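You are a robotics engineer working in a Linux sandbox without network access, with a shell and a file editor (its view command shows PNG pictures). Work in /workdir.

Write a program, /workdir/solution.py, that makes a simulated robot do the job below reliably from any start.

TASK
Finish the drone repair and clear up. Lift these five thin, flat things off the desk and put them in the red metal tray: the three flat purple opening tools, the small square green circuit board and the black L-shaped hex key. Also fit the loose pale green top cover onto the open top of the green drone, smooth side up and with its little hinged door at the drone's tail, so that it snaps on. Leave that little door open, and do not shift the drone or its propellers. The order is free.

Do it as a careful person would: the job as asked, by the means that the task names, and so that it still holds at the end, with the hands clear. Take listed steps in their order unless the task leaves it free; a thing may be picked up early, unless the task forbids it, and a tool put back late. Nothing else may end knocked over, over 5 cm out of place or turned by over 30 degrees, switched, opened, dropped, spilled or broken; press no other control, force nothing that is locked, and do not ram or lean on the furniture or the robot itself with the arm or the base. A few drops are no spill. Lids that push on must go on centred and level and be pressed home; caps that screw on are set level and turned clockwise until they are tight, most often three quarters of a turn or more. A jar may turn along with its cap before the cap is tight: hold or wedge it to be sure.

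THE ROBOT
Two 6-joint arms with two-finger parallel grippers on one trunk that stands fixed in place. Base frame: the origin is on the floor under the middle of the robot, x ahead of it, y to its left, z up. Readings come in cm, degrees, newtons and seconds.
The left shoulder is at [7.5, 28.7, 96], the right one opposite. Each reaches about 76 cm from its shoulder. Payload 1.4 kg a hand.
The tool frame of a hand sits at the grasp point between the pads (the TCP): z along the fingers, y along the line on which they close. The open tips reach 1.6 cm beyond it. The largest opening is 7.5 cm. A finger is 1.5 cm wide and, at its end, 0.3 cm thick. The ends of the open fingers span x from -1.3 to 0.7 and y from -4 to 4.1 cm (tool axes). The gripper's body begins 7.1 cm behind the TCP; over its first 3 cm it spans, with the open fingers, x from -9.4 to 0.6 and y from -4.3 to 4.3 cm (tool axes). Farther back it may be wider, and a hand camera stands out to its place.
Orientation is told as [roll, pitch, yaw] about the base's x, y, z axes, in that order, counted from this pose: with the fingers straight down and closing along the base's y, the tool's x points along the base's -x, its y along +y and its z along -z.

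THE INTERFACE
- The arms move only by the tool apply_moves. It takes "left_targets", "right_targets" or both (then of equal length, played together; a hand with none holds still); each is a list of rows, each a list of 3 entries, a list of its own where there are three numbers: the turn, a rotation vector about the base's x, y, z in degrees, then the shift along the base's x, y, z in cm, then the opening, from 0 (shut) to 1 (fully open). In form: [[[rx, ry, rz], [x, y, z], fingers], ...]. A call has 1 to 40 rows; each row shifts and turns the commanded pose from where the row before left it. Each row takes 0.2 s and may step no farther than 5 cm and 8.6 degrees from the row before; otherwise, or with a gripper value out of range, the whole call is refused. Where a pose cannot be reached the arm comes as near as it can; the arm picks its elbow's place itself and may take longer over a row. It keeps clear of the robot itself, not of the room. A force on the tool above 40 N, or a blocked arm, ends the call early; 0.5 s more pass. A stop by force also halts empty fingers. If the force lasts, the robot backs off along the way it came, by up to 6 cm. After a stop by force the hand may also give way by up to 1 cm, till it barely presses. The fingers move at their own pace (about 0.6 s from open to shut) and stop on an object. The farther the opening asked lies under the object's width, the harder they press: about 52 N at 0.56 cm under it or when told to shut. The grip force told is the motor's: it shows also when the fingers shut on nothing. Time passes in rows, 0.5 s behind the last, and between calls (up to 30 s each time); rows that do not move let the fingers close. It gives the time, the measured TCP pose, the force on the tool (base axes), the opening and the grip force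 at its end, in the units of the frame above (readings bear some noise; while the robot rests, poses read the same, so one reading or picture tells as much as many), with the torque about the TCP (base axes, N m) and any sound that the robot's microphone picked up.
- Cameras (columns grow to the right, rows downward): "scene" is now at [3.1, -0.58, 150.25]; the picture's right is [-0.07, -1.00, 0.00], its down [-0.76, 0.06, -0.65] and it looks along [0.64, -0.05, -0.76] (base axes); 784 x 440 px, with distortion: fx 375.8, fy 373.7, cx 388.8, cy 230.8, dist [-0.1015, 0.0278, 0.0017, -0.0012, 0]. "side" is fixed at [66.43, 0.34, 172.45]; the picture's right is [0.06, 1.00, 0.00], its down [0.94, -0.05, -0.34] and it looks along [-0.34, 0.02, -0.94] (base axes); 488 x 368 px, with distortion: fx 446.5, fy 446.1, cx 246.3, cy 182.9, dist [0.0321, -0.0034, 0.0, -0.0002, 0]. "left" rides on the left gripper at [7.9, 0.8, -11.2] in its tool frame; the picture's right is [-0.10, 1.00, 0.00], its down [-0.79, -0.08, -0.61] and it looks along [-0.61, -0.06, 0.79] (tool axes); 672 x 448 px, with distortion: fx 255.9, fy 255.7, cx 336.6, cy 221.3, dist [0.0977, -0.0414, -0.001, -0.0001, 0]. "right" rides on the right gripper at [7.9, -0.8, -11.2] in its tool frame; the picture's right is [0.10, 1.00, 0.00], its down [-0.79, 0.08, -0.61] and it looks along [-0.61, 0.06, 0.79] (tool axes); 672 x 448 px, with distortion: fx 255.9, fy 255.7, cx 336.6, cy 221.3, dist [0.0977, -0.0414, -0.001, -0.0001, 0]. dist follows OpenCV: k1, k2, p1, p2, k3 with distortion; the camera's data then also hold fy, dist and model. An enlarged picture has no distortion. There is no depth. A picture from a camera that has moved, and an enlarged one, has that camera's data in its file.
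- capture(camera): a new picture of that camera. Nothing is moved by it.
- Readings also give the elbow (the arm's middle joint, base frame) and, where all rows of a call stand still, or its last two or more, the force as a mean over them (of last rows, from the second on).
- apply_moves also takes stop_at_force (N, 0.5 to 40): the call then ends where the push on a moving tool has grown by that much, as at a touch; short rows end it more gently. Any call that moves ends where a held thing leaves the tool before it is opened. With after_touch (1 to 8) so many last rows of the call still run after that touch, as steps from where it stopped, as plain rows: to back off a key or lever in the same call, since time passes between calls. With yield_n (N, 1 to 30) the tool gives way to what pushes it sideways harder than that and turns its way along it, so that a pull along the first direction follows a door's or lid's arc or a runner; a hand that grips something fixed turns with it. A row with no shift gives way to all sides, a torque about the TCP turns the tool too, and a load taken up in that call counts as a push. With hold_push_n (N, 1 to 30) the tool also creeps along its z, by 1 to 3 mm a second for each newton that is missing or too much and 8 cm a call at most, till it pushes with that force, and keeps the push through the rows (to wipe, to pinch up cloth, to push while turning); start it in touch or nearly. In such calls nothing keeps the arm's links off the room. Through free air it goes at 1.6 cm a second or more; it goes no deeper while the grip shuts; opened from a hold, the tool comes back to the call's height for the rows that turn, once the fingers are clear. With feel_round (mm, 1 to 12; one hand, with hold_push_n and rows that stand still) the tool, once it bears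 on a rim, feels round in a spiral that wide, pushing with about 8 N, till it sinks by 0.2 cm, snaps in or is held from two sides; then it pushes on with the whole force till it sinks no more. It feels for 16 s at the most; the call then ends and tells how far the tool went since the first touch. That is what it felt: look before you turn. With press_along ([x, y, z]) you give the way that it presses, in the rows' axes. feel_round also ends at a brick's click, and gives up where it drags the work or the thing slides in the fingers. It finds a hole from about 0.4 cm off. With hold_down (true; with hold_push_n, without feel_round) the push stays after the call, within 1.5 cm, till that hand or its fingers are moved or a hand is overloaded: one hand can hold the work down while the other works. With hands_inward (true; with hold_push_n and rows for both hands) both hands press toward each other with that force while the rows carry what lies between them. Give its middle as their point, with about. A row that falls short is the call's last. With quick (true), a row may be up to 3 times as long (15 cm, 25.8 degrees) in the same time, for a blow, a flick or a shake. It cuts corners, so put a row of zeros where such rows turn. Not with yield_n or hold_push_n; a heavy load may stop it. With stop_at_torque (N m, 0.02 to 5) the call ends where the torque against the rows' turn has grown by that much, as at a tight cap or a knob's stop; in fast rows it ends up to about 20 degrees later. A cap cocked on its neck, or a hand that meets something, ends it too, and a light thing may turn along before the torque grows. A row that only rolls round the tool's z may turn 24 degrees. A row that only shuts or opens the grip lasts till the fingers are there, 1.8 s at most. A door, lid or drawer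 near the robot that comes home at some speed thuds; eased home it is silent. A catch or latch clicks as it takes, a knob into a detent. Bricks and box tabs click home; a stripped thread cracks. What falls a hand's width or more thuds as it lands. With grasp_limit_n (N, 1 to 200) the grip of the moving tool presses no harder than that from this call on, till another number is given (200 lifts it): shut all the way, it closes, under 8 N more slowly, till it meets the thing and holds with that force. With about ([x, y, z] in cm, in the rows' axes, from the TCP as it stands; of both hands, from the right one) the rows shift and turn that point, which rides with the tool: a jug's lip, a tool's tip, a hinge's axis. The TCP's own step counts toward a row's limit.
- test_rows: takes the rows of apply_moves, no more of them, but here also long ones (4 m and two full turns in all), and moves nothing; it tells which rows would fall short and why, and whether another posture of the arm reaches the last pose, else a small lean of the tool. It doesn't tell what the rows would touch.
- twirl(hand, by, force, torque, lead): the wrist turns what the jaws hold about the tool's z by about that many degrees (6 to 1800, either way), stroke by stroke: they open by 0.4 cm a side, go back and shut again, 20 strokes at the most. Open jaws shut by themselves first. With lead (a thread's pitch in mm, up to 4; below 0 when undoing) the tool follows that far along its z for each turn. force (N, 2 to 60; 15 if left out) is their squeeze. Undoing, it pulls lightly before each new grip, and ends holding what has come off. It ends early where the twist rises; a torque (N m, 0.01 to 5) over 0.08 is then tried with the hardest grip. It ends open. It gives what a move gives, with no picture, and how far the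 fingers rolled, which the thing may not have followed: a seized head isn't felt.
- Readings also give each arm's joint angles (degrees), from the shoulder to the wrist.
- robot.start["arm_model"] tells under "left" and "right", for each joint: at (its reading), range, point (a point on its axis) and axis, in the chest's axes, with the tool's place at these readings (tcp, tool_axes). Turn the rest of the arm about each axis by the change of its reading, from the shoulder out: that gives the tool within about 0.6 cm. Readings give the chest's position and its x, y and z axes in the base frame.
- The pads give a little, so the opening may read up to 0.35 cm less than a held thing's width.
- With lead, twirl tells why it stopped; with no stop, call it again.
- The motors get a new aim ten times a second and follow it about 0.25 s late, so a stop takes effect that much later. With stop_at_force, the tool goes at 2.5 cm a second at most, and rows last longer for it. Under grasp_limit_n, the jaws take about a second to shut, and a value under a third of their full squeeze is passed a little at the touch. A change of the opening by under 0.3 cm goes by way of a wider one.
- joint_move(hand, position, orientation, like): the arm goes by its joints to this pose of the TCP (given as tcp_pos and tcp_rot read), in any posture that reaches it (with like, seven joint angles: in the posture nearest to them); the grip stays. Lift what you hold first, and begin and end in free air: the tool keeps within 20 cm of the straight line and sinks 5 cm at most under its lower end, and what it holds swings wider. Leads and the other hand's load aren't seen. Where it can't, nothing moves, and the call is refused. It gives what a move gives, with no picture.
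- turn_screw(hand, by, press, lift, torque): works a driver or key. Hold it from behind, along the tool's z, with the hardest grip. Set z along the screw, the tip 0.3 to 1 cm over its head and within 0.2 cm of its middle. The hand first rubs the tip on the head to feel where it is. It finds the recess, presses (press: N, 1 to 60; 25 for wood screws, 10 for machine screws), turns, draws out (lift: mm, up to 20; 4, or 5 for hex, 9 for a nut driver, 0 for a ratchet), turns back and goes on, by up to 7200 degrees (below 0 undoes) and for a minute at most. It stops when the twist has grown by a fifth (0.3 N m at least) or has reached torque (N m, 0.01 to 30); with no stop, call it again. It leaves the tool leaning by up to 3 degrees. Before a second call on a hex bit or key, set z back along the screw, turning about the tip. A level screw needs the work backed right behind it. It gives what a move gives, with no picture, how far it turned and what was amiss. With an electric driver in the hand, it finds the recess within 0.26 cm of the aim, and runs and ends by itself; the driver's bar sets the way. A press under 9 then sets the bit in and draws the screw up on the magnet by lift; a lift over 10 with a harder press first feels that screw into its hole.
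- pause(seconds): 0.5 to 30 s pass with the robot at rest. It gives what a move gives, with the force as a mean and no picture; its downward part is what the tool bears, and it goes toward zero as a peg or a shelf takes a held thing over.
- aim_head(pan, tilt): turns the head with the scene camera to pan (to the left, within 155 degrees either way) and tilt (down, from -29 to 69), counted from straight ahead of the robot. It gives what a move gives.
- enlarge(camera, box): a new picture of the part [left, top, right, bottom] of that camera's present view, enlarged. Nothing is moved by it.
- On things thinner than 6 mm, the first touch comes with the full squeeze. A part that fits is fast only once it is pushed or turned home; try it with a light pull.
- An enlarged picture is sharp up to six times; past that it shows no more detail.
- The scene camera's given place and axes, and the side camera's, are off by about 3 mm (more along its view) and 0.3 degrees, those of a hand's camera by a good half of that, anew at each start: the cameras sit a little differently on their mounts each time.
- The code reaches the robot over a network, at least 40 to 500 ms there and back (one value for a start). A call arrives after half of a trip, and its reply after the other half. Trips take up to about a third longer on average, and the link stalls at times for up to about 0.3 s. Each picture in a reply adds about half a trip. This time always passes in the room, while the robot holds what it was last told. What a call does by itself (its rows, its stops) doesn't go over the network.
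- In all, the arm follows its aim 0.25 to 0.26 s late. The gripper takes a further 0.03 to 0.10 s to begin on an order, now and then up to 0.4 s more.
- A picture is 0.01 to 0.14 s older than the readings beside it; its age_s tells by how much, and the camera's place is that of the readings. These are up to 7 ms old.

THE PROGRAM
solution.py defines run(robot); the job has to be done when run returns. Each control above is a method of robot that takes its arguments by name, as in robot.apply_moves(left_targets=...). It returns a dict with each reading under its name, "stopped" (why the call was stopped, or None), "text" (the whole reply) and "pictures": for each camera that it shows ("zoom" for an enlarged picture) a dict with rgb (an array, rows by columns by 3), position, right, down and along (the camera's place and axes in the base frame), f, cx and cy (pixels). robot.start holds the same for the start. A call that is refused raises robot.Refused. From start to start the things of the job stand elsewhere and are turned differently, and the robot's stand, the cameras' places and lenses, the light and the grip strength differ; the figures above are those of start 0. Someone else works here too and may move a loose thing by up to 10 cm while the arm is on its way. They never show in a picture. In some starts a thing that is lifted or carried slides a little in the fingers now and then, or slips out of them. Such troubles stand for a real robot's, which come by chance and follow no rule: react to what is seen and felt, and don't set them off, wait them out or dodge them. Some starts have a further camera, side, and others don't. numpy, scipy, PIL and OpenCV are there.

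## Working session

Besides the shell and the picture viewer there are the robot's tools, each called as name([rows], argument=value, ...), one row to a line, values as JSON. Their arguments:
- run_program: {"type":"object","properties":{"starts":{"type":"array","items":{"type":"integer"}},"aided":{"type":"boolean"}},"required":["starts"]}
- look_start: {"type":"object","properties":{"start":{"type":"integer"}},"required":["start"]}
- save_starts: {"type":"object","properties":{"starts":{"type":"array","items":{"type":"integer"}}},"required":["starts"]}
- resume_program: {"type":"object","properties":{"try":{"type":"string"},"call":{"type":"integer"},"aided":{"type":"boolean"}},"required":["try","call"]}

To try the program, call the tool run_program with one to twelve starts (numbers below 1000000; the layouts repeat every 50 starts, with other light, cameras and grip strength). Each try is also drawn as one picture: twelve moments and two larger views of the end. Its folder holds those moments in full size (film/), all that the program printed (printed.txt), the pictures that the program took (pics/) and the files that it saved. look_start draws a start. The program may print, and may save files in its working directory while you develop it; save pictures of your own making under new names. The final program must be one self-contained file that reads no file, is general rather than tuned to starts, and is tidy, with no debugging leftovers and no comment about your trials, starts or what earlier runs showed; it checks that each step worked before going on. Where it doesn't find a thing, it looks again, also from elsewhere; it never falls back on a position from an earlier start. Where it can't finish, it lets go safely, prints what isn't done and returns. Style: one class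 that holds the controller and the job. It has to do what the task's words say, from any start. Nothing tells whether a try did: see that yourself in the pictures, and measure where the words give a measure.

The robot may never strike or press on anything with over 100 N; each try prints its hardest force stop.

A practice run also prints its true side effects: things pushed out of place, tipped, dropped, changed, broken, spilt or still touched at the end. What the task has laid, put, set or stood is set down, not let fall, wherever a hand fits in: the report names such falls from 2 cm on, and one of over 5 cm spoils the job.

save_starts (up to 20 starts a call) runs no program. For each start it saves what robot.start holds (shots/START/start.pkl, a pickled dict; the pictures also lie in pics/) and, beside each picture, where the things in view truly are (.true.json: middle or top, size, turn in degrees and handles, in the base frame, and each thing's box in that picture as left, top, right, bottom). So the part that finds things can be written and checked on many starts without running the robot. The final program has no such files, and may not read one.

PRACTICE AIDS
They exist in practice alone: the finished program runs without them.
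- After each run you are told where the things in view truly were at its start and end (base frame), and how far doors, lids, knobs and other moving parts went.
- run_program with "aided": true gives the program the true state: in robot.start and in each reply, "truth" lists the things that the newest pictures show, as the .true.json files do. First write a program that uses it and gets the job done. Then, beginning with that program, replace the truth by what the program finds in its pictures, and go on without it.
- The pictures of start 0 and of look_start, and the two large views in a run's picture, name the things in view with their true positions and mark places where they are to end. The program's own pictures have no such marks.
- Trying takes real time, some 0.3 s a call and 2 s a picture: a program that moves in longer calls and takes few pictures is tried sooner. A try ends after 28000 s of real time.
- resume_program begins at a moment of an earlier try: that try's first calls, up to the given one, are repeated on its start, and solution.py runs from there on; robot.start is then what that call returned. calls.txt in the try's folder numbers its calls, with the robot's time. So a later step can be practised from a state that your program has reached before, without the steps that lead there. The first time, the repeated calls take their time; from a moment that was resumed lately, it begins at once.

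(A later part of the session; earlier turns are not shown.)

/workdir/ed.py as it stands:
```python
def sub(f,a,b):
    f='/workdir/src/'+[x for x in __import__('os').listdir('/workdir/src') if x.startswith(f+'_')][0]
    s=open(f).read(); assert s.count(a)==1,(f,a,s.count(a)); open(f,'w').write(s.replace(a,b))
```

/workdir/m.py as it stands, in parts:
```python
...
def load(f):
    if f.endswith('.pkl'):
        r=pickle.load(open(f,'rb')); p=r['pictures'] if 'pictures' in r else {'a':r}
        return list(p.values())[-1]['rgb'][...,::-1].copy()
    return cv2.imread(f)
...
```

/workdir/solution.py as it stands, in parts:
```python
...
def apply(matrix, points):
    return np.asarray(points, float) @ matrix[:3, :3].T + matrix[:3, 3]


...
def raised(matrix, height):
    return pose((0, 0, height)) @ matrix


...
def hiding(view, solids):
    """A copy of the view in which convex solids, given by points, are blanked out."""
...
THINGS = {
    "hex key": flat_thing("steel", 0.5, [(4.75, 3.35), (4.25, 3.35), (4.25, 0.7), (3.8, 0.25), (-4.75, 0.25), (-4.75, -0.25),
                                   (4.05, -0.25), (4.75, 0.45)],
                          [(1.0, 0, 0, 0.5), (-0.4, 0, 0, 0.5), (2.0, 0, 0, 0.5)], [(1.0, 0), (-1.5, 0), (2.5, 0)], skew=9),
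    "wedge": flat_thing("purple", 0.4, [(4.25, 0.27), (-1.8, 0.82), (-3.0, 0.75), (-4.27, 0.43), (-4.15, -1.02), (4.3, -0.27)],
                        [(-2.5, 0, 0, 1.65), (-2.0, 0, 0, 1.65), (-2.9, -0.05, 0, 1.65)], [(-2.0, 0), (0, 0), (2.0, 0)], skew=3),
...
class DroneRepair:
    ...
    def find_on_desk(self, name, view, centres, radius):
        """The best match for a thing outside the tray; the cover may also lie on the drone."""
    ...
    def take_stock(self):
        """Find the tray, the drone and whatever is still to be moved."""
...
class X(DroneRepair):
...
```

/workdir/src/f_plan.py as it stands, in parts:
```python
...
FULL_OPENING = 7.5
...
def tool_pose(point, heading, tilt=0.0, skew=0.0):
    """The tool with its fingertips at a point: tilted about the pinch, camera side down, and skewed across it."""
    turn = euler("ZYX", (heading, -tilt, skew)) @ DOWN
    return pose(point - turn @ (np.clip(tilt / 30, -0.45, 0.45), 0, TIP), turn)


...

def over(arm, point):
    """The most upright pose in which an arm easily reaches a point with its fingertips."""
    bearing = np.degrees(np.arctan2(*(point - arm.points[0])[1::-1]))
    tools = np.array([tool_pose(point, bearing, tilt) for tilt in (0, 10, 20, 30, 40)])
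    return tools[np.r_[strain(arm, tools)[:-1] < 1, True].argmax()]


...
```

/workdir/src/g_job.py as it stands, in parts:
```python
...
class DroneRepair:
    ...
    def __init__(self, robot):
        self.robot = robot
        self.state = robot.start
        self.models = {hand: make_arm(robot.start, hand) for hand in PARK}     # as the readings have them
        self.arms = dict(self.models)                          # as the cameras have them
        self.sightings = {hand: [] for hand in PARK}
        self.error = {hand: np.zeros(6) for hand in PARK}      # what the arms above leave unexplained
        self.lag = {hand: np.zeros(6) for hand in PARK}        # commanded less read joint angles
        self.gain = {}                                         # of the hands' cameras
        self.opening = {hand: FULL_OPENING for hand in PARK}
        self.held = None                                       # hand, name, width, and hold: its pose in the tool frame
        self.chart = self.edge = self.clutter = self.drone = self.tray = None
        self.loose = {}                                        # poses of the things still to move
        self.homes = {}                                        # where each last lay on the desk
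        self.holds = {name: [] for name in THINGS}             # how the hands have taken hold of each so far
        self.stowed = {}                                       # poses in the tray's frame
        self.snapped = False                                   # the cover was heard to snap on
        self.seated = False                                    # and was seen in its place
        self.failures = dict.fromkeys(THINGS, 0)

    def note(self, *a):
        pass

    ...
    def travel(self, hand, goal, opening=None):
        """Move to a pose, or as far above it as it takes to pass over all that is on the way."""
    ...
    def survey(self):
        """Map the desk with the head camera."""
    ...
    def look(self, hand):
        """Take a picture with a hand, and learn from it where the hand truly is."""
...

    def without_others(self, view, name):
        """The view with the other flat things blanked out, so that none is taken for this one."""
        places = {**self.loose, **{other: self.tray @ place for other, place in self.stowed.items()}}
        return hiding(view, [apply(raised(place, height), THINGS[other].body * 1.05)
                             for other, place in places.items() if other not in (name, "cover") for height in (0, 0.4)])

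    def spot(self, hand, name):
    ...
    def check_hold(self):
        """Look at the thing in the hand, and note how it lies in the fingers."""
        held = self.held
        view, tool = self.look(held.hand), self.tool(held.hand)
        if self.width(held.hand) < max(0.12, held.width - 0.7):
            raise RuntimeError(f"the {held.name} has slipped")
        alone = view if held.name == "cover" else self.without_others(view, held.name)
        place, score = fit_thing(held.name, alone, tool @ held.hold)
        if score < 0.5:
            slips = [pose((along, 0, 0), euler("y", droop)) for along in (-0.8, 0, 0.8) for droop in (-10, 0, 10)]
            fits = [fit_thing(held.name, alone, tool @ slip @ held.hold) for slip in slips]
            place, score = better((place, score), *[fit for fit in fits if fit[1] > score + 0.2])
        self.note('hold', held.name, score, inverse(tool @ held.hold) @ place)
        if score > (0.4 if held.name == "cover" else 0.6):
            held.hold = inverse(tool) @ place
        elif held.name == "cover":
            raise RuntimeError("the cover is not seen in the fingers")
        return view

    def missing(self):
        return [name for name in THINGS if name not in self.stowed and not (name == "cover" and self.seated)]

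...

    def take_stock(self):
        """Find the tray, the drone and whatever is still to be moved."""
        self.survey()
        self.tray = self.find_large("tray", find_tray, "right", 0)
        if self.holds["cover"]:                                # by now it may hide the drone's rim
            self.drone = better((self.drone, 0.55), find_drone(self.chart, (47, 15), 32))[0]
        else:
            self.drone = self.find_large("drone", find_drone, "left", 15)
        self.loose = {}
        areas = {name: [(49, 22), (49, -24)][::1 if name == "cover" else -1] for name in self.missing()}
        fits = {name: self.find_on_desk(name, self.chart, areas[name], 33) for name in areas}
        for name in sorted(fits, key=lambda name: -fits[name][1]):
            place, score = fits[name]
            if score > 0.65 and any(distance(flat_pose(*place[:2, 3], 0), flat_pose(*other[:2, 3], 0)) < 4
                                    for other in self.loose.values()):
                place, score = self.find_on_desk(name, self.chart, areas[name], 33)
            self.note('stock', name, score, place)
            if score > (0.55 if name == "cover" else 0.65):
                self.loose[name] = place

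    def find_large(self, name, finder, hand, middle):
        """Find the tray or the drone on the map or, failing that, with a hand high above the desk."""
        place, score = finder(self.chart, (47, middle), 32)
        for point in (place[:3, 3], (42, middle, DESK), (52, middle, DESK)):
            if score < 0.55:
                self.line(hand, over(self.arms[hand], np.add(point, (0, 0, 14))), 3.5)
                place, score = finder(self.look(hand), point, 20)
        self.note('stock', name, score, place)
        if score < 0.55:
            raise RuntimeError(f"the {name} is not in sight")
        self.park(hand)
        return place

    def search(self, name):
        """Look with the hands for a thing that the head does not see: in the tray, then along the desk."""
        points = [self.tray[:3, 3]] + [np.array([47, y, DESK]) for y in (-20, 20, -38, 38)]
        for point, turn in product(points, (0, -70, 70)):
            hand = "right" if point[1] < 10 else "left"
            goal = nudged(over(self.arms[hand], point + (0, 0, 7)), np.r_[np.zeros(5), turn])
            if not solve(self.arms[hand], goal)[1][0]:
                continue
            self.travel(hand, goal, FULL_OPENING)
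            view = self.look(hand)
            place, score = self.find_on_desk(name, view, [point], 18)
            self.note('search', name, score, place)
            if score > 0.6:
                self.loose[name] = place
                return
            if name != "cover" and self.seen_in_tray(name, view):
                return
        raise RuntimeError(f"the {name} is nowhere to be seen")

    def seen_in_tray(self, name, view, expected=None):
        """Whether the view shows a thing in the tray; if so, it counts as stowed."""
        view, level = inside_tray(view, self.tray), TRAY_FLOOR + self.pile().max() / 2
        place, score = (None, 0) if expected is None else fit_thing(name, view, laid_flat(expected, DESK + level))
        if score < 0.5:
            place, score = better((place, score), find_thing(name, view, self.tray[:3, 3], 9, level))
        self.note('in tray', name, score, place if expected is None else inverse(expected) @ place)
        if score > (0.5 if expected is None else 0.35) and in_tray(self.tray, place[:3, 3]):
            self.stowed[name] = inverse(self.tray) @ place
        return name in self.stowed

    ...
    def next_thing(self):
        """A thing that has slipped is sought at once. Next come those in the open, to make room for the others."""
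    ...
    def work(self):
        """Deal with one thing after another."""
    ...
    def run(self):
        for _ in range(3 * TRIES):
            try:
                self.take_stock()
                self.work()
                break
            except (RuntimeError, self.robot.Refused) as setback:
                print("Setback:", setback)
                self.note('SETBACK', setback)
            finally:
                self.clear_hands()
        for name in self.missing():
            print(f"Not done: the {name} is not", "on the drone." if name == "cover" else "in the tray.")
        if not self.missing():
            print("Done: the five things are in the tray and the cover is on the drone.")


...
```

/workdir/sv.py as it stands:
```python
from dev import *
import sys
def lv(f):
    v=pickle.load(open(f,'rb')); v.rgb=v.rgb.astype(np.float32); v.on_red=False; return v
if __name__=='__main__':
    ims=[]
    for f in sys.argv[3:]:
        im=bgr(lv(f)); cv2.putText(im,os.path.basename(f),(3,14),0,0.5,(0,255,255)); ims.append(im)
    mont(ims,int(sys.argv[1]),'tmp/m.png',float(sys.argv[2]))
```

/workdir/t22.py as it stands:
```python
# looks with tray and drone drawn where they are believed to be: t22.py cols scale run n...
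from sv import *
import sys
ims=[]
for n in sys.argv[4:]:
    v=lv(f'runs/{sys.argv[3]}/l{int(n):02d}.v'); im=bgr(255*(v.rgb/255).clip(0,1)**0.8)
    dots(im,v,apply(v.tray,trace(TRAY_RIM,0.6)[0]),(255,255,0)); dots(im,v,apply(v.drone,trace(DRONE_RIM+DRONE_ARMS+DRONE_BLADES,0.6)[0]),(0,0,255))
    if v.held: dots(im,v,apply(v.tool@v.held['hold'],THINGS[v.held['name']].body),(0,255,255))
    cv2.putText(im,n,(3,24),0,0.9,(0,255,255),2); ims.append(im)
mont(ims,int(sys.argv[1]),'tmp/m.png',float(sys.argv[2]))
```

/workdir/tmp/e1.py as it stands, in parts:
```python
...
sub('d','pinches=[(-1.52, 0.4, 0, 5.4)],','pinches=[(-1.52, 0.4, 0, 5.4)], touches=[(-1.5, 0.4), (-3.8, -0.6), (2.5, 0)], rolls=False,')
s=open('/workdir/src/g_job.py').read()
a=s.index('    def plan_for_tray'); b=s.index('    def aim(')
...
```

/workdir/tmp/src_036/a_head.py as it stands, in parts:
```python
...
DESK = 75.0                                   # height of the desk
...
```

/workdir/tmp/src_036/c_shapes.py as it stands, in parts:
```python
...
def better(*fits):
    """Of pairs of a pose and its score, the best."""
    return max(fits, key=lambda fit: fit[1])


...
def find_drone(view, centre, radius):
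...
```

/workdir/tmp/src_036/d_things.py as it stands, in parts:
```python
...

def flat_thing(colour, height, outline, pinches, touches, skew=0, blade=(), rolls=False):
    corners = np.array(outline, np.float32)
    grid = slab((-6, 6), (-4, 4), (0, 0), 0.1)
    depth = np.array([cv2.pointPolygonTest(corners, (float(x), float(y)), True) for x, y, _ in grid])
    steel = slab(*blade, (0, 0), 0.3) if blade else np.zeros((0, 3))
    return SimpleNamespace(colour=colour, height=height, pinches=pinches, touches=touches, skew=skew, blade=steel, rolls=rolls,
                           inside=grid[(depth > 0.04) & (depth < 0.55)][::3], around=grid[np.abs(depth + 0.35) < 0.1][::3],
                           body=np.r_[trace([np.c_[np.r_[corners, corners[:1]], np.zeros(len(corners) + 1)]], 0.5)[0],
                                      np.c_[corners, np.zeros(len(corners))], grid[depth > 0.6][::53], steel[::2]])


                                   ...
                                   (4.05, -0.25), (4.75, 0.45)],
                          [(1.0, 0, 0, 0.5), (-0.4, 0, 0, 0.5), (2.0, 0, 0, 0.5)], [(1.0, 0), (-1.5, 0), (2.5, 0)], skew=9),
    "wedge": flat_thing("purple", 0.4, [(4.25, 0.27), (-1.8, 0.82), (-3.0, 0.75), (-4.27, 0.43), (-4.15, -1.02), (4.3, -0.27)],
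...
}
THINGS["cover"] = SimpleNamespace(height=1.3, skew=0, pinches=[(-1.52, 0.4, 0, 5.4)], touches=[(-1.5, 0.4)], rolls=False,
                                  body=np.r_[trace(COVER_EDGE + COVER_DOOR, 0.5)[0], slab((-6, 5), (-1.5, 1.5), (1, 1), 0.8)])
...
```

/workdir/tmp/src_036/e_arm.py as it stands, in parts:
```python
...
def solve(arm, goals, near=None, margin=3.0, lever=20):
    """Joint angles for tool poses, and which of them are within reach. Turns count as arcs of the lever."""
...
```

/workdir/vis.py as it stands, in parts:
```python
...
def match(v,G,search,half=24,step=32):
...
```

View /workdir/tmp/m.png

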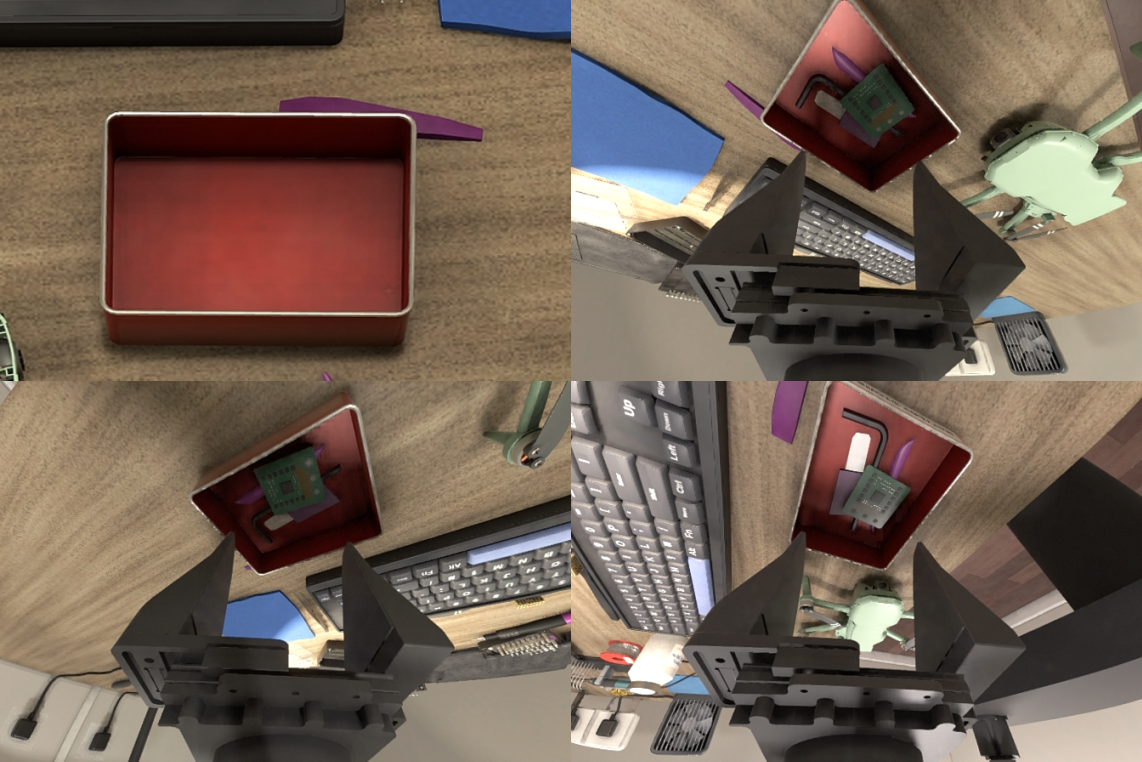

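```bash
cd /workdir && cat > t48.py <<'E'
# best false matches on the charts once the true things are blanked out
import sys,time,os,glob,re; os.environ['OMP_NUM_THREADS']=os.environ['OPENBLAS_NUM_THREADS']='1'
exec(open('/workdir/solution.py').read())
from multiprocessing import Pool
def job(d):
    try: c=pickle.load(open(d+'/chart00.v','rb'))
    except: return
    c.rgb=c.rgb.astype(np.float32); c.on_red=False
    i=int(d.split('start')[1])%50
    s=X(SimpleNamespace(start=pickle.load(open(f'/workdir/shots/{i}/start.pkl','rb')))); s.note=lambda *a:None
    s.survey=lambda:None; s.park=lambda h:None; s.chart=c
    try: s.take_stock()
    except Exception as e: return d+' '+str(e)
    found=dict(s.loose); out=[]
    for n in list(found):
        if n=='cover': continue
        s.loose={**{k:v for k,v in found.items() if k!=n}}
        v=hiding(c,[apply(raised(found[n],h),THINGS[n].body*1.25) for h in (0,0.5)]+[apply(raised(p,h),THINGS[k].body*1.25) for k,p in s.loose.items() if k!='cover' for h in (0,0.5)])
        p,sc=s.find_on_desk(n,v,[(49,-24),(49,22)],33)
        if sc>0.25: out.append('%s %.2f (%.0f,%.0f)'%(n,sc,*p[:2,3]))
    return d[5:]+' missing '+str([n for n in THINGS if n not in found])+' '+'; '.join(out)
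if __name__=='__main__':
    D={}
    for d in sorted(glob.glob('runs/0[23]*')):
        if os.path.exists(d+'/chart00.v') and int(d[5:8])>=25: D[d.split('start')[1]]=d
    with Pool(os.cpu_count()) as p:
        for r in p.map(job,list(D.values())): print(r)
E
nproc; time python3 t48.py
```

```text
2
Still running in the background as job /tmp/bash_jobs.1000/23db608c7049 (pid 10241).
```

```bash
cat /tmp/bash_jobs.1000/23db608c7049/stdout /tmp/bash_jobs.1000/23db608c7049/stderr | sed 's/missing \[\]//' | cut -c1-120
```

```text
2
025_start12  board 0.56 (47,42); hex key 0.46 (69,55)
025_start16  board 0.56 (43,37); hex key 0.53 (23,-5)
030_start17  board 0.55 (48,32); hex key 0.52 (29,3)
029_start19  board 0.55 (43,32); hex key 0.51 (25,50)
029_start3  board 0.56 (43,38); hex key 0.46 (24,50)
025_start5  board 0.55 (48,37); hex key 0.43 (38,51)
025_start7  board 0.63 (46,27); hex key 0.58 (28,51)
028_start9  board 0.55 (53,38); hex key 0.53 (42,7)
030_start67  board 0.55 (48,32); hex key 0.49 (30,52)
030_start53  board 0.55 (43,37); hex key 0.37 (32,46)
032_start59  board 0.55 (54,37); hex key 0.54 (51,11)
032_start66  board 0.56 (43,38); hex key 0.37 (25,54)
032_start69  board 0.56 (43,33); hex key 0.39 (26,52)
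032_start55  board 0.55 (48,37); hex key 0.62 (29,51)
032_start60  board 0.56 (42,42); hex key 0.51 (23,52)
038_start20  board 0.56 (54,37); hex key 0.53 (54,14)
033_start22  board 0.55 (48,37); hex key 0.56 (56,17)
033_start23  board 0.55 (48,32); hex key 0.57 (30,52)
033_start24  board 0.55 (48,32); hex key 0.57 (28,49)
033_start25  board 0.55 (48,37); hex key 0.64 (28,51)
034_start26  board 0.56 (48,42); hex key 0.39 (70,52)
034_start27  board 0.55 (53,32); hex key 0.41 (35,55)
runs/034_start28 'types.SimpleNamespace' object has no attribute 'apply_moves'
runs/034_start32 'types.SimpleNamespace' object has no attribute 'apply_moves'
036_start39  board 0.56 (53,42); hex key 0.52 (48,7)
036_start29  board 0.55 (48,33); hex key 0.52 (30,53)
036_start30  board 0.56 (53,43); hex key 0.45 (52,5)
036_start31  board 0.56 (43,42); hex key 0.52 (52,11)
036_start33  board 0.55 (48,32); hex key 0.61 (29,49)
038_start34  board 0.56 (47,42); hex key 0.49 (69,55)
038_start35  board 0.55 (48,33); hex key 0.54 (30,53)
038_start36  board 0.55 (42,37); hex key 0.58 (23,-8)
038_start37  board 0.55 (42,37); hex key 0.57 (22,-8)
038_start38 missing ['wedge'] case opener 0.33 (55,-3); board 0.56 (42,42); pry tool 0.62 (52,-6); hex key 0.59 (23,-7)

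real	15m24.748s
user	23m46.338s
sys	0m5.733s
```

```bash
cd /workdir && python3 - <<'E'
import glob,re,collections
S=collections.defaultdict(list)
for f in glob.glob('runs/0[23]*/log.txt'):
    if int(f[5:8])<25: continue
    for l in open(f):
        m=re.match(r'\s*\d+ L(\d+) (stock|spot|search) ([a-z ]+?) (-?\d\.\d\d) \[(\S+) (\S+)',l)
        if m and (m[2]!='stock' or m[1]=='00'): S[m[2],m[3]].append((float(m[4]),f[5:-8].replace('_start','/')+':'+m[1]))
for k in sorted(S):
    v=sorted(S[k],reverse=k[0]=='search'); print(k,len(v),' '.join('%.2f@%s'%x for x in v[:8]))
E
```

```text
('search', 'board') 1 0.32@033/22:50
('search', 'case opener') 3 0.63@025/7:60 0.63@025/7:59 0.22@033/27:88
('search', 'cover') 15 0.15@025/17:72 0.10@025/17:74 0.00@025/17:80 0.00@025/17:79 0.00@025/17:78 0.00@025/17:77 0.00@025/17:76 0.00@025/17:75
('search', 'wedge') 3 0.56@038/38:42 0.42@038/38:40 0.03@038/38:41
('spot', 'board') 68 0.77@038/37:34 0.88@033/25:33 0.92@034/26:19 0.93@025/16:31 0.94@025/12:30 0.94@025/19:32 0.94@034/32:33 0.94@036/39:24
('spot', 'case opener') 82 0.58@025/7:51 0.62@025/7:53 0.63@025/7:54 0.84@025/7:20 0.85@025/7:21 0.86@025/12:23 0.86@036/29:24 0.88@025/5:33
('spot', 'cover') 447 0.01@033/27:56 0.02@034/20:41 0.12@033/24:80 0.63@025/17:60 0.63@034/20:44 0.65@025/19:41 0.67@034/20:43 0.68@025/9:40
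('spot', 'hex key') 75 0.01@033/24:02 0.17@034/26:03 0.58@038/36:03 0.62@034/27:03 0.63@038/36:02 0.68@033/27:03 0.71@025/3:02 0.72@034/26:58
('spot', 'pry tool') 110 -0.00@033/27:119 -0.00@033/27:30 -0.00@033/27:62 -0.00@033/27:91 -0.00@033/28:52 0.72@038/37:17 0.74@033/27:59 0.77@033/27:24
('spot', 'wedge') 113 0.11@034/39:32 0.42@034/39:44 0.42@034/39:46 0.50@034/39:45 0.52@034/39:42 0.55@034/39:43 0.69@033/26:31 0.70@036/39:32
('stock', 'board') 56 0.97@025/7:00 0.97@032/60:00 0.97@033/22:00 0.97@036/31:00 0.97@038/37:00 0.98@025/12:00 0.98@025/16:00 0.98@025/17:00
('stock', 'case opener') 56 0.96@038/37:00 0.97@025/3:00 0.97@027/3:00 0.97@029/3:00 0.97@032/60:00 0.97@033/27:00 0.97@034/27:00 0.97@034/39:00
('stock', 'cover') 56 0.59@030/69:00 0.59@031/69:00 0.59@032/69:00 0.69@025/12:00 0.70@033/27:00 0.71@033/24:00 0.71@034/27:00 0.72@025/7:00
('stock', 'drone') 56 0.75@038/37:00 0.85@032/60:00 0.87@025/7:00 0.87@030/69:00 0.87@031/69:00 0.87@032/69:00 0.89@036/29:00 0.92@030/66:00
('stock', 'hex key') 56 0.67@032/60:00 0.72@028/67:00 0.75@030/67:00 0.76@030/66:00 0.76@032/66:00 0.76@036/31:00 0.77@029/3:00 0.77@033/24:00
('stock', 'pry tool') 56 0.95@025/16:00 0.95@025/19:00 0.95@025/3:00 0.95@025/5:00 0.95@025/7:00 0.95@025/9:00 0.95@027/19:00 0.95@027/3:00
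('stock', 'tray') 56 0.70@030/69:00 0.70@031/69:00 0.70@032/69:00 0.70@033/26:00 0.74@025/7:00 0.74@032/60:00 0.74@032/66:00 0.74@034/26:00
('stock', 'wedge') 56 0.64@038/38:00 0.90@033/27:00 0.90@034/27:00 0.96@033/26:00 0.96@034/26:00 0.97@025/3:00 0.97@025/7:00 0.97@027/3:00
```

```bash
cd /workdir && python3 - <<'E'
from ed import sub
s=open('src/g_job.py').read()
a=s.index('    def take_stock(self):'); b=s.index('    def find_large(')
s=s[:a]+'''    def take_stock(self):
        """Find the tray, the drone and whatever is still to be moved; once nothing is, look for all five again."""
        self.survey()
        self.tray = self.find_large("tray", find_tray, "right", 0)
        if self.holds["cover"]:                                # by now it may hide the drone's rim
            self.drone = better((self.drone, 0.55), find_drone(self.chart, (47, 15), 32))[0]
        else:
            self.drone = self.find_large("drone", find_drone, "left", 15)
        self.loose, self.glimpses = {}, {}
        areas = {name: [(49, 22), (49, -24)][::1 if name == "cover" else -1] for name in self.missing() or self.stowed}
        fits = {name: self.find_on_desk(name, self.chart, areas[name], 33) for name in areas}
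        for name in sorted(fits, key=lambda name: -fits[name][1]):
            place, score = fits[name]
            if score and any(np.linalg.norm((place - other)[:2, 3]) < 4 for other in self.loose.values()):
                place, score = self.find_on_desk(name, self.chart, areas[name], 33)
            self.note('stock', name, score, place)
            if score > (0.75 if name in self.stowed else THINGS[name].sure):
                self.loose[name] = place
                self.stowed.pop(name, None)
            elif score > 0.3 and place[0, 3] < self.edge + 25 and abs(place[1, 3]) < 45:
                self.glimpses[name] = [place[:3, 3]]

'''+s[b:]
a=s.index('    def search(self, name):'); b=s.index('    def seen_in_tray(')
s=s[:a]+'''    def search(self, name):
        """Look with the hands for a thing that the head saw only in part or not at all."""
        tray = self.tray[:3, 3]
        points = [tray] * bool(self.holds[name]) + self.glimpses.get(name, []) + [tray + (7, 0, 0)]
        points += [np.array([self.edge + 13, y, DESK]) for y in (-20, 20, -38, 38, 0)]
        for point, turn in product(points, (0, -70, 70)):
            hand = "right" if point[1] < 10 else "left"
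            goal = over(self.arms[hand], point + (0, 0, 7), turn)
            if not solve(self.arms[hand], goal)[1][0]:
                continue
            self.travel(hand, goal, FULL_OPENING)
            view = self.look(hand)
            place, score = self.find_on_desk(name, view, [point], 18)
            self.note('search', name, score, place)
            if score > THINGS[name].sure:
                self.loose[name] = place
                return
            if name != "cover" and self.holds[name] and self.seen_in_tray(name, self.without_others(view, name, alike=True)):
                return
        raise RuntimeError(f"the {name} is nowhere to be seen")

'''+s[b:]
open('src/g_job.py','w').write(s)
sub('f','''def over(arm, point):
    """The most upright pose in which an arm easily reaches a point with its fingertips."""
    bearing = np.degrees(np.arctan2(*(point - arm.points[0])[1::-1]))
    tools = np.array([tool_pose(point, bearing, tilt)''','''def over(arm, point, turn=0):
    """The most upright pose in which an arm easily reaches a point with its fingertips."""
    heading = np.degrees(np.arctan2(*(point - arm.points[0])[1::-1])) + turn
    tools = np.array([tool_pose(point, heading, tilt)''')
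sub('g','''    def without_others(self, view, name):
        """The view with the other flat things blanked out, so that none is taken for this one."""
        places = {**self.loose, **{other: self.tray @ place for other, place in self.stowed.items()}}
        return hiding(view, [apply(raised(place, height), THINGS[other].body * 1.05)
                             for other, place in places.items() if other not in (name, "cover") for height in (0, 0.4)])
''','''    def without_others(self, view, name):
        """The view with the things of like colour blanked out, so that none is taken for this one."""
        places = {**self.loose, **{other: self.tray @ place for other, place in self.stowed.items()}}
        return hiding(view, [apply(raised(place, height), THINGS[other].body * 1.05) for other, place in places.items()
                             if other != name and THINGS[other].colour == THINGS[name].colour for height in (0, 0.4)])
''')
sub('g','self.without_others(view, name, alike=True)','self.without_others(view, name)')
sub('g','''        alone = view if held.name == "cover" else self.without_others(view, held.name)
''','''        alone = self.without_others(view, held.name)
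''')
sub('g','''        self.homes = {} ''','''        self.glimpses = {}                                     # where those that are not found may have been seen
        self.homes = {} ''')
sub('d','skew=0, blade=(), rolls=False):','skew=0, blade=(), rolls=False, sure=0.75):')
sub('d','blade=steel, rolls=rolls,','blade=steel, rolls=rolls, sure=sure,')
sub('d','(2.5, 0)], skew=9),','(2.5, 0)], skew=9, sure=0.66),')
sub('d','SimpleNamespace(height=1.3, skew=0,','SimpleNamespace(colour="green", sure=0.55, height=1.3, skew=0,')
sub('g','''                self.take_stock()
                self.work()
                break
''','''                self.take_stock()
                if not self.next_thing():
                    break
                self.work()
''')
E
grep -n "without_others" src/g_job.py; sed -n '/def relief(self/,/def plan_for_drone/p' src/g_job.py
```

```text
209:    def without_others(self, view, name):
217:        view, expected = outside_tray(self.without_others(self.look(hand), name), self.tray), self.loose[name]
237:        alone = self.without_others(view, held.name)
255:        view = self.without_others(outside_tray(view, self.tray), name)
318:            if name != "cover" and self.holds[name] and self.seen_in_tray(name, self.without_others(view, name)):
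    def relief(self, without=None, body=True):
        """The heights of all that stands on the desk."""
        things = [relief_of(apply(raised(place, THINGS[name].height), THINGS[name].body * (1, 1, 0.4)), 0.3)
                  for name, place in self.loose.items() if name != without]
        walls = relief_of(np.vstack(tray_walls(self.tray)), 0.2)
        return np.max([self.clutter, drone_relief(self.drone, body), walls, *things], 0)

    def pile(self):
        """The heights of what lies in the tray."""
        pile = np.zeros_like(self.clutter)
        for name, place in self.stowed.items():
            body = apply(self.tray @ place, THINGS[name].body)
            body[:, 2] = DESK + pile[cells_of(body)].max() + THINGS[name].height
            pile = np.maximum(pile, relief_of(body, 0.4))
        return pile

    # ------------------------------------------------------------ picking up

    def pinches(self, hand, name, place):
        levels = ceilings(self.relief(name, body=on_desk(place)))
        return pinch_options(name, place, self.arms[hand], levels, self.edge, self.holds[name])

    def plan_for_tray(self, hand, name, place):
        """The pinch that also lets the thing be laid in the tray most easily."""
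        options, best = self.pinches(hand, name, place), SimpleNamespace(total=np.inf)
        if not options:
            return None
        levels, pile, berths = ceilings(self.relief(name)), self.pile(), berths_in(self.tray, self.arms[hand], step=1.2)
        for option in options[:30]:
            if option.cost + 1.5 > best.total:
                break
            cost, end = best_berth(name, option.hold, option.width, berths, self.tray, levels, pile)
            if option.cost + cost < best.total:
                best = changed(option, end=end, total=option.cost + cost)
        return best if best.total < np.inf else None

    def plan_for_drone(self, hand, name, place, turns=(30, -30, 60, -60)):
```

```bash
cd /workdir && sed -n '/L38 plan cover/,$p' runs/038_start36/log.txt | cut -c1-120 | grep -v " down " ; grep " down " runs/038_start36/log.txt | cut -c1-70 | awk 'NR%3==0' | head -30
```

```text
 326 L38 plan cover left SLIDE 42.19 31.52 75.00 h93 t-0 s0 by [-1.55  5.8   0.  ]
 337 L39 spot cover 0.92 [41.81 30.32 74.91 | -0.6 0.2 -87.7]
 345 L40 spot cover 0.83 [41.82 30.31 74.86 | -0.1 -0.1 -87.7]
 359 L41 spot cover 0.95 [40.69 34.11 74.87 | 0.0 0.0 -87.3]
 368 L42 drone 0.88 [41.04 14.27 74.88 | 0.3 -0.2 -171.6]
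 368 L42 plan cover left 41.01 35.65 75.06 h93 t10 s0 op7.2 cost 1.1/3.3 -> 41.77 14.01 78.32 h8 t7 s1
 375 L43 spot cover 0.92 [40.68 34.12 74.89 | 0.3 0.1 -87.4]
 384 L44 spot cover 0.89 [40.68 34.12 74.91 | -0.2 0.1 -87.3]
 391 L44 touch cover [41.26 35.49 76.86 | -179.2 10.0 -87.1]
 393 L44 shut cover 5.33 [40.97 35.38 76.79 | 179.9 9.9 -87.9]
 393 L45 hold cover 0.88 [-0.14 -0.13 -0.09 | -2.0 -1.6 0.1]
 396 L46 hold cover 0.88 [0.01 0.02 -0.03 | -0.6 -0.1 0.1]
 403 L47 hold cover 0.72 [0.03 -0.09 -0.06 | 0.0 -1.0 0.1]
 403 L47 arms 0.91
 408 L48 hold cover 0.80 [-0.03 0.02 0.04 | 0.0 0.6 -0.0]
 408 L48 arms 0.95
 430 L49 seated 0.72 False [-0.00 0.16 0.11 | 0.6 1.5 -0.4]
 454 L50 seated 0.66 False [0.00 0.22 -0.46 | -0.4 0.0 -0.1]
 483 L51 seated 0.57 False [-0.06 0.21 -0.47 | -0.5 0.0 0.8]
 511 L51 SETBACK the cover has not snapped on
 516 L51 stock tray 0.94 [47.28 -0.85 75.00 | -0.0 0.0 178.4]
 516 L51 stock cover 0.77 [39.94 14.01 78.33 | 0.0 -0.0 -171.8]
 529 L52 seated 0.54 False [-0.04 0.21 -0.49 | -0.6 -0.0 0.6]
 556 L53 seated 0.62 False [-0.02 0.18 -0.50 | -0.6 0.5 0.5]
 583 L54 seated 0.56 False [-0.03 0.16 -0.45 | -0.3 0.0 0.3]
 610 L54 plan cover left 41.50 13.83 78.39 h8 t10 s0
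 612 L55 spot cover 0.70 [40.18 14.11 77.94 | -1.0 -3.2 -171.7]
 612 L55 plan cover left 41.42 13.88 77.94 h8 t-0 s0
 617 L56 spot cover 0.73 [40.21 14.11 77.96 | -0.2 -5.1 -172.0]
 622 L57 spot cover 0.70 [40.20 14.12 77.95 | -0.1 -4.9 -172.0]
 627 L57 touch cover [41.29 13.81 79.73 | -180.0 0.1 -172.1]
 628 L57 shut cover 5.47 [41.26 13.85 79.63 | -179.9 0.0 -172.3]
 628 L58 hold cover 0.81 [0.09 -0.10 -0.02 | -2.0 -2.0 -1.8]
 631 L59 hold cover 0.84 [-0.17 -0.08 0.05 | -0.3 -0.5 0.0]
 631 L59 lifted 0.40 1.00
 634 L60 hold cover 0.76 [0.02 0.02 -0.01 | -0.5 -0.8 0.1]
 659 L62 drone 0.83 [40.93 14.42 74.91 | -0.3 -0.5 -171.8]
 659 L62 plan cover left 41.01 35.66 75.06 h93 t10 s0 op7.2 cost 2.1/4.3 -> 41.67 14.13 78.30 h8 t7 s1
 667 L63 spot cover 0.91 [40.66 34.12 74.91 | -0.2 0.2 -87.3]
 675 L64 spot cover 0.89 [40.66 34.12 74.94 | -0.1 0.3 -87.3]
 683 L64 touch cover [40.81 35.36 76.77 | 179.9 9.8 -87.4]
 684 L64 shut cover 5.35 [40.88 35.26 76.78 | 179.9 9.7 -87.6]
 684 L65 hold cover 0.88 [-0.03 -0.12 -0.13 | -1.3 -0.8 0.6]
 687 L66 hold cover 0.86 [0.08 -0.00 0.01 | -0.5 -0.1 -0.0]
 695 L67 hold cover 0.70 [0.05 -0.03 -0.12 | -0.9 -2.4 0.1]
 695 L67 arms 0.94
 699 L68 hold cover 0.76 [-0.06 -0.03 0.03 | 0.7 1.2 -0.1]
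 699 L68 arms 0.90
 713 L68 EVENT snap None 41.61 13.99 78.58 h8 t10 s-1
 720 L69 seated 0.64 True [0.03 0.09 -0.15 | -1.2 0.2 -0.1]
 720 L70 seated 0.63 True [0.04 0.10 -0.10 | -0.5 0.5 -0.1]
 421 L48 down False [-0.05  0.03 -0.1 ]
 440 L49 down False [ 0.01  0.07 -0.11]
 443 L49 down False [-0.02 -0.02 -0.17]
 446 L49 down False [-0.1  -0.08 -0.21]
 450 L49 down False [-0.07 -0.09 -0.25]
 468 L50 down False [-0.17  0.01 -0.06]
 472 L50 down False [ 0.01 -0.04 -0.06]
 475 L50 down False [-0.04 -0.11 -0.14]
 478 L50 down False [-0.05 -0.17 -0.22]
 496 L51 down False [-0.07  0.06 -0.04]
 499 L51 down False [-0.05 -0.08 -0.01]
 503 L51 down False [-0.05 -0.13 -0.07]
 506 L51 down False [-0.02 -0.13 -0.13]
 541 L52 down False [-0.04 -0.   -0.18]
 545 L52 down False [-0.04 -0.04 -0.01]
 548 L52 down False [-0.11 -0.16 -0.11]
 551 L52 down False [-0.07 -0.15 -0.15]
 568 L53 down False [-0.21  0.18 -0.  ]
 571 L53 down False [-0.02  0.   -0.12]
 574 L53 down False [-0.11 -0.04 -0.26]
 578 L53 down False [-0.1  -0.07 -0.3 ]
 595 L54 down False [-0.08  0.08 -0.12]
 598 L54 down False [-0.01 -0.04 -0.01]
 602 L54 down False [-0.04 -0.12 -0.04]
 605 L54 down False [-0.05 -0.13 -0.1 ]
 712 L68 down False [-0.04 -0.   -0.1 ]
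```

```bash
cd /workdir && python3 - <<'E'
from ed import sub
sub('g','''    def without_others(self, view, name):
        """The view with the things of like colour blanked out, so that none is taken for this one."""
        places = {**self.loose, **{other: self.tray @ place for other, place in self.stowed.items()}}
        return hiding(view, [apply(raised(place, height), THINGS[other].body * 1.05) for other, place in places.items()
                             if other != name and THINGS[other].colour == THINGS[name].colour for height in (0, 0.4)])
''','''    def without_others(self, view, name, colour=None):
        """The view with the other things, or those of one colour, blanked out, so that none is taken for this one."""
        places = {**self.loose, **{other: self.tray @ place for other, place in self.stowed.items()}}
        return hiding(view, [apply(raised(place, height), THINGS[other].body * 1.05) for other, place in places.items()
                             if other != name and colour in (None, THINGS[other].colour) for height in (0, 0.4)])
''')
sub('g','''            if name != "cover" and self.holds[name] and self.seen_in_tray(name, self.without_others(view, name)):
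                return
''','''            if name != "cover" and self.holds[name]:
                if self.seen_in_tray(name, self.without_others(view, name, THINGS[name].colour)):
                    return
''')
sub('g','''        alone = self.without_others(view, held.name)
''','''        alone = view if held.name == "cover" else self.without_others(view, held.name)
''')
sub('d','SimpleNamespace(colour="green", sure=0.55,','SimpleNamespace(colour="pale", sure=0.55,')
E
python3 - <<'E'
import glob,re
for f in sorted(glob.glob('/workdir/runs/0[23]*/log.txt')):
    if int(f.split('/')[3][:3])<25: continue
    L=[l for l in open(f) if ' seated ' in l or 'EVENT' in l and ('snap' in l or 'pop' in l) or 'shut cover' in l]
    if any('False' in l for l in L):
        out=[]
        for l in L:
            if 'shut' in l: out.append('\n   GRIP')
            elif 'EVENT' in l: out.append('POP' if 'pop' in l else 'SNAP')
            elif 'False' in l:
                v=re.search(r'\[(.*)\]',l)[1].replace('|','').split(); out.append('(%s %s %s r%s p%s)'%tuple(v[:5]))
        print(f.split('/')[3],' '.join(out))
E
```

```text
025_start12 
   GRIP (-0.02 0.05 0.00 r-0.1 p2.2) SNAP
025_start16 
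   GRIP (-0.08 0.15 0.11 r-1.1 p0.7) SNAP
025_start17 
   GRIP (-0.18 0.38 -0.13 r0.6 p-1.5) (-0.20 0.37 -0.11 r-0.9 p-2.7) (-0.18 0.36 -0.01 r-0.3 p-3.5) (-0.17 0.36 -0.16 r0.6 p-1.5) 
   GRIP
025_start19 
   GRIP (-0.02 0.14 0.04 r-0.5 p1.4) SNAP
025_start3 
   GRIP (0.17 -0.14 -0.01 r1.4 p1.6) SNAP
025_start7 
   GRIP (0.03 -0.07 -0.20 r1.8 p-1.1) SNAP
025_start9 
   GRIP (-0.09 0.05 0.15 r1.0 p1.6) SNAP
027_start17 
   GRIP (-0.23 0.43 0.11 r-0.5 p-3.1) SNAP
027_start3 
   GRIP (-0.40 -0.14 -0.20 r-0.9 p-2.1) (-0.14 -0.08 -0.21 r-0.8 p-1.9) (-0.13 -0.07 -0.19 r-1.0 p-2.2)
027_start9 
   GRIP (0.10 -0.61 -0.13 r0.8 p-2.0) (0.36 -0.13 -0.11 r0.5 p-2.3) (0.38 -0.17 -0.14 r0.4 p-2.4)
028_start19 
   GRIP (0.48 -0.11 0.16 r0.3 p-0.9) SNAP
028_start9 
   GRIP (0.04 0.09 0.07 r0.9 p1.5) SNAP
029_start19 
   GRIP (0.24 0.04 0.10 r-1.3 p1.2) SNAP
029_start3 
   GRIP (-0.08 0.02 -0.00 r-0.5 p1.8) (-0.10 0.04 -0.04 r-0.3 p2.1) SNAP
030_start53 
   GRIP (-0.22 0.05 -0.00 r-1.0 p2.0) SNAP
030_start59 
   GRIP (0.17 0.16 0.04 r1.5 p-2.1) (0.18 0.14 0.05 r2.3 p-2.8) (0.17 0.13 0.07 r2.3 p-3.0)
030_start66 
   GRIP (-0.11 -0.08 0.06 r0.3 p2.3) SNAP
030_start69 
   GRIP (-0.06 0.00 -0.04 r-1.3 p2.1) SNAP
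031_start66 
   GRIP (0.16 0.04 0.03 r-0.3 p1.9) SNAP
032_start59 
   GRIP (0.07 -0.01 0.14 r1.0 p1.3) SNAP
032_start66 
   GRIP (0.04 -0.03 0.00 r-0.8 p2.5) SNAP
032_start69 
   GRIP (0.08 -0.07 -0.01 r-0.9 p1.8) SNAP
033_start22 
   GRIP (0.16 0.06 0.10 r1.1 p1.6) SNAP
033_start26 
   GRIP (-0.05 -0.21 -0.02 r0.5 p2.2) SNAP
033_start28 
   GRIP (0.05 -0.04 -0.04 r-0.2 p2.2) SNAP
034_start20 
   GRIP 
   GRIP (-0.11 0.16 0.17 r-0.2 p-3.4) (-0.14 0.10 -0.33 r-2.5 p-2.8) (-0.11 0.12 -0.30 r-1.4 p-1.5) (-0.04 0.14 -0.48 r-0.9 p-0.4) (0.03 0.14 -0.44 r-0.6 p-0.5) (0.02 0.12 -0.43 r-0.4 p-0.5) (0.06 0.09 -0.34 r-0.2 p-1.6) (0.10 0.13 -0.34 r-0.3 p-1.3) (0.07 0.09 -0.41 r-1.4 p-1.5) (0.09 0.12 -0.40 r-0.2 p-0.9) (0.08 0.14 -0.41 r-0.7 p-0.7) (0.06 0.16 -0.38 r-0.6 p-0.9)
034_start26 
   GRIP (0.04 -0.02 -0.01 r-1.1 p2.0) SNAP
034_start28 
   GRIP (0.02 -0.06 0.02 r0.5 p1.8) SNAP
034_start32 
   GRIP (0.06 -0.03 -0.03 r-1.1 p2.0) SNAP
036_start29 
   GRIP (0.17 -0.08 0.10 r-1.5 p0.4) SNAP
036_start30 
   GRIP (0.02 -0.03 -0.01 r-0.9 p2.9) SNAP
036_start33 
   GRIP (0.08 -0.03 0.11 r2.4 p1.3) SNAP
036_start39 
   GRIP (0.03 0.03 -0.02 r0.1 p1.4) SNAP
038_start20 
   GRIP (0.11 -0.00 0.02 r-0.4 p2.2) SNAP
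038_start36 
   GRIP (-0.00 0.16 0.11 r0.6 p1.5) (0.00 0.22 -0.46 r-0.4 p0.0) (-0.06 0.21 -0.47 r-0.5 p0.0) (-0.04 0.21 -0.49 r-0.6 p-0.0) (-0.02 0.18 -0.50 r-0.6 p0.5) (-0.03 0.16 -0.45 r-0.3 p0.0) 
   GRIP 
   GRIP SNAP
038_start37 
   GRIP (-0.09 -0.05 0.01 r-0.3 p1.7) SNAP
```

```bash
cd /workdir && cat t47.py; grep -E "drone" runs/038_start36/log.txt | cut -c1-100; python3 t47.py 038_start36 47 48 67 68; python3 t22.py 2 0.9 038_start36 42 48 62 68
```

```text
# held cover relative to the seat
exec(open('/workdir/solution.py').read())
from sv import lv
import sys
for n in sys.argv[2:]:
    v=lv(f'runs/{sys.argv[1]}/l{int(n):02d}.v'); print(n,pp(inverse(v.drone@SEAT)@v.tool@v.held['hold']))
   9 L00 stock drone 0.99 [40.98 14.28 74.99 | 0.0 -0.2 -171.4]
 326 L38 drone 0.91 [41.02 14.31 74.91 | -0.3 -0.5 -171.6]
 368 L42 drone 0.88 [41.04 14.27 74.88 | 0.3 -0.2 -171.6]
 659 L62 drone 0.83 [40.93 14.42 74.91 | -0.3 -0.5 -171.8]
47 0.04 -1.04 3.79 | -0.6 0.1 0.7
48 0.14 -0.02 1.61 | -0.0 -0.0 0.0
67 0.27 -1.30 3.81 | -1.0 -0.0 0.3
68 0.24 -0.03 1.72 | 0.0 0.1 -0.5
```

View /workdir/tmp/m.png

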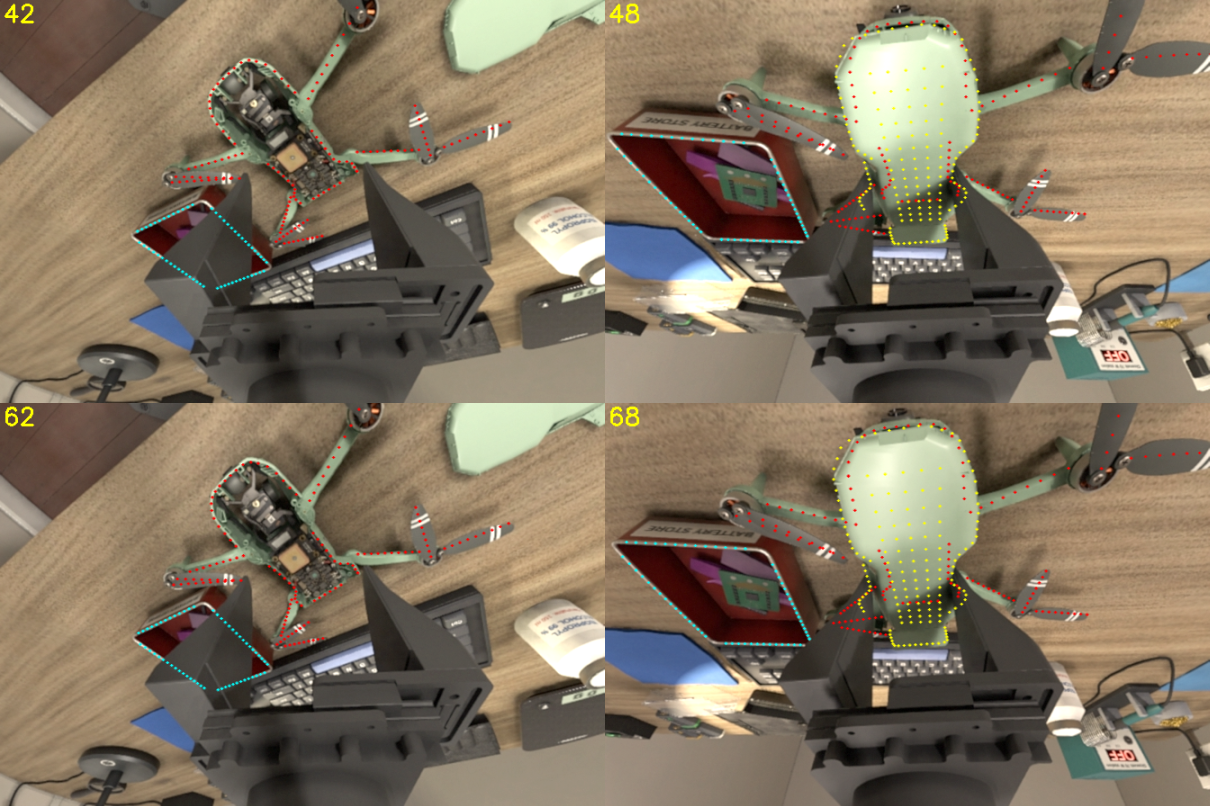

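```bash
cd /workdir && python3 - <<'E'
import glob,re,numpy as np
np.set_printoptions(precision=2,suppress=True)
A=[];B=[]
for f in sorted(glob.glob('/workdir/runs/0[3]*/log.txt')):
    if int(f.split('/')[3][:3])<32: continue
    L=[l for l in open(f) if ' seated ' in l]
    g=lambda l:[float(x) for x in re.search(r'\[(.*)\]',l)[1].replace('|','').split()]
    if L and 'True' in L[-1]:
        A.append(g(L[-1]))
        if 'False' in L[0]: B.append(np.array(g(L[0]))-g(L[-1])); print(f.split('/')[3],np.array(g(L[0])),np.array(g(L[-1])))
print(len(A),np.mean(A,0),np.std(A,0)); print(len(B),np.mean(B,0),np.std(B,0))
E
```

```text
032_start59 [ 0.07 -0.01  0.14  1.    1.3   0.5 ] [ 0.1   0.    0.15  0.7  -1.2   0.5 ]
032_start66 [ 0.04 -0.03  0.   -0.8   2.5   0.4 ] [ 0.06 -0.04  0.01 -0.2  -0.5   0.2 ]
032_start69 [ 0.08 -0.07 -0.01 -0.9   1.8   0.3 ] [ 0.13 -0.08 -0.01 -0.5  -0.4   0.  ]
033_start22 [ 0.16  0.06  0.1   1.1   1.6  -0.4 ] [ 0.18  0.06  0.03  0.9  -0.8  -0.6 ]
033_start26 [-0.05 -0.21 -0.02  0.5   2.2  -0.  ] [-0.04 -0.2   0.04 -0.2  -0.4   0.1 ]
033_start28 [ 0.05 -0.04 -0.04 -0.2   2.2   0.5 ] [ 0.1  -0.04  0.04 -0.1  -0.6   0.1 ]
034_start26 [ 0.04 -0.02 -0.01 -1.1   2.    0.3 ] [ 0.09 -0.02  0.03 -0.7  -0.7   0.2 ]
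034_start28 [ 0.02 -0.06  0.02  0.5   1.8  -0.2 ] [ 0.04 -0.07  0.06  0.2  -0.9  -0.3 ]
034_start32 [ 0.06 -0.03 -0.03 -1.1   2.    0.3 ] [ 0.09 -0.04 -0.   -0.7  -0.2   0.1 ]
036_start29 [ 0.17 -0.08  0.1  -1.5   0.4   0.3 ] [ 0.23 -0.12  0.02 -1.4   0.7   0.1 ]
036_start30 [ 0.02 -0.03 -0.01 -0.9   2.9   0.3 ] [ 0.07 -0.02  0.08 -0.4   0.2   0.2 ]
036_start33 [ 0.08 -0.03  0.11  2.4   1.3   0.3 ] [ 0.11 -0.    0.1   1.4  -1.1   0.7 ]
036_start39 [ 0.03  0.03 -0.02  0.1   1.4  -0.  ] [ 0.08 -0.02  0.14  1.2  -0.9   0.2 ]
038_start20 [ 0.11 -0.    0.02 -0.4   2.2   0.2 ] [ 0.12 -0.02 -0.05  0.2   0.4   0.1 ]
038_start36 [-0.    0.16  0.11  0.6   1.5  -0.4 ] [ 0.04  0.1  -0.1  -0.5   0.5  -0.1 ]
038_start37 [-0.09 -0.05  0.01 -0.3   1.7   0.3 ] [-0.04 -0.06  0.03  0.   -0.6   0.2 ]
26 [ 0.07 -0.02  0.02  0.02 -0.47 -0.03] [0.09 0.08 0.07 0.9  0.62 0.56]
16 [-0.04  0.01 -0.01 -0.06  2.21  0.06] [0.02 0.02 0.08 0.59 0.79 0.21]
```

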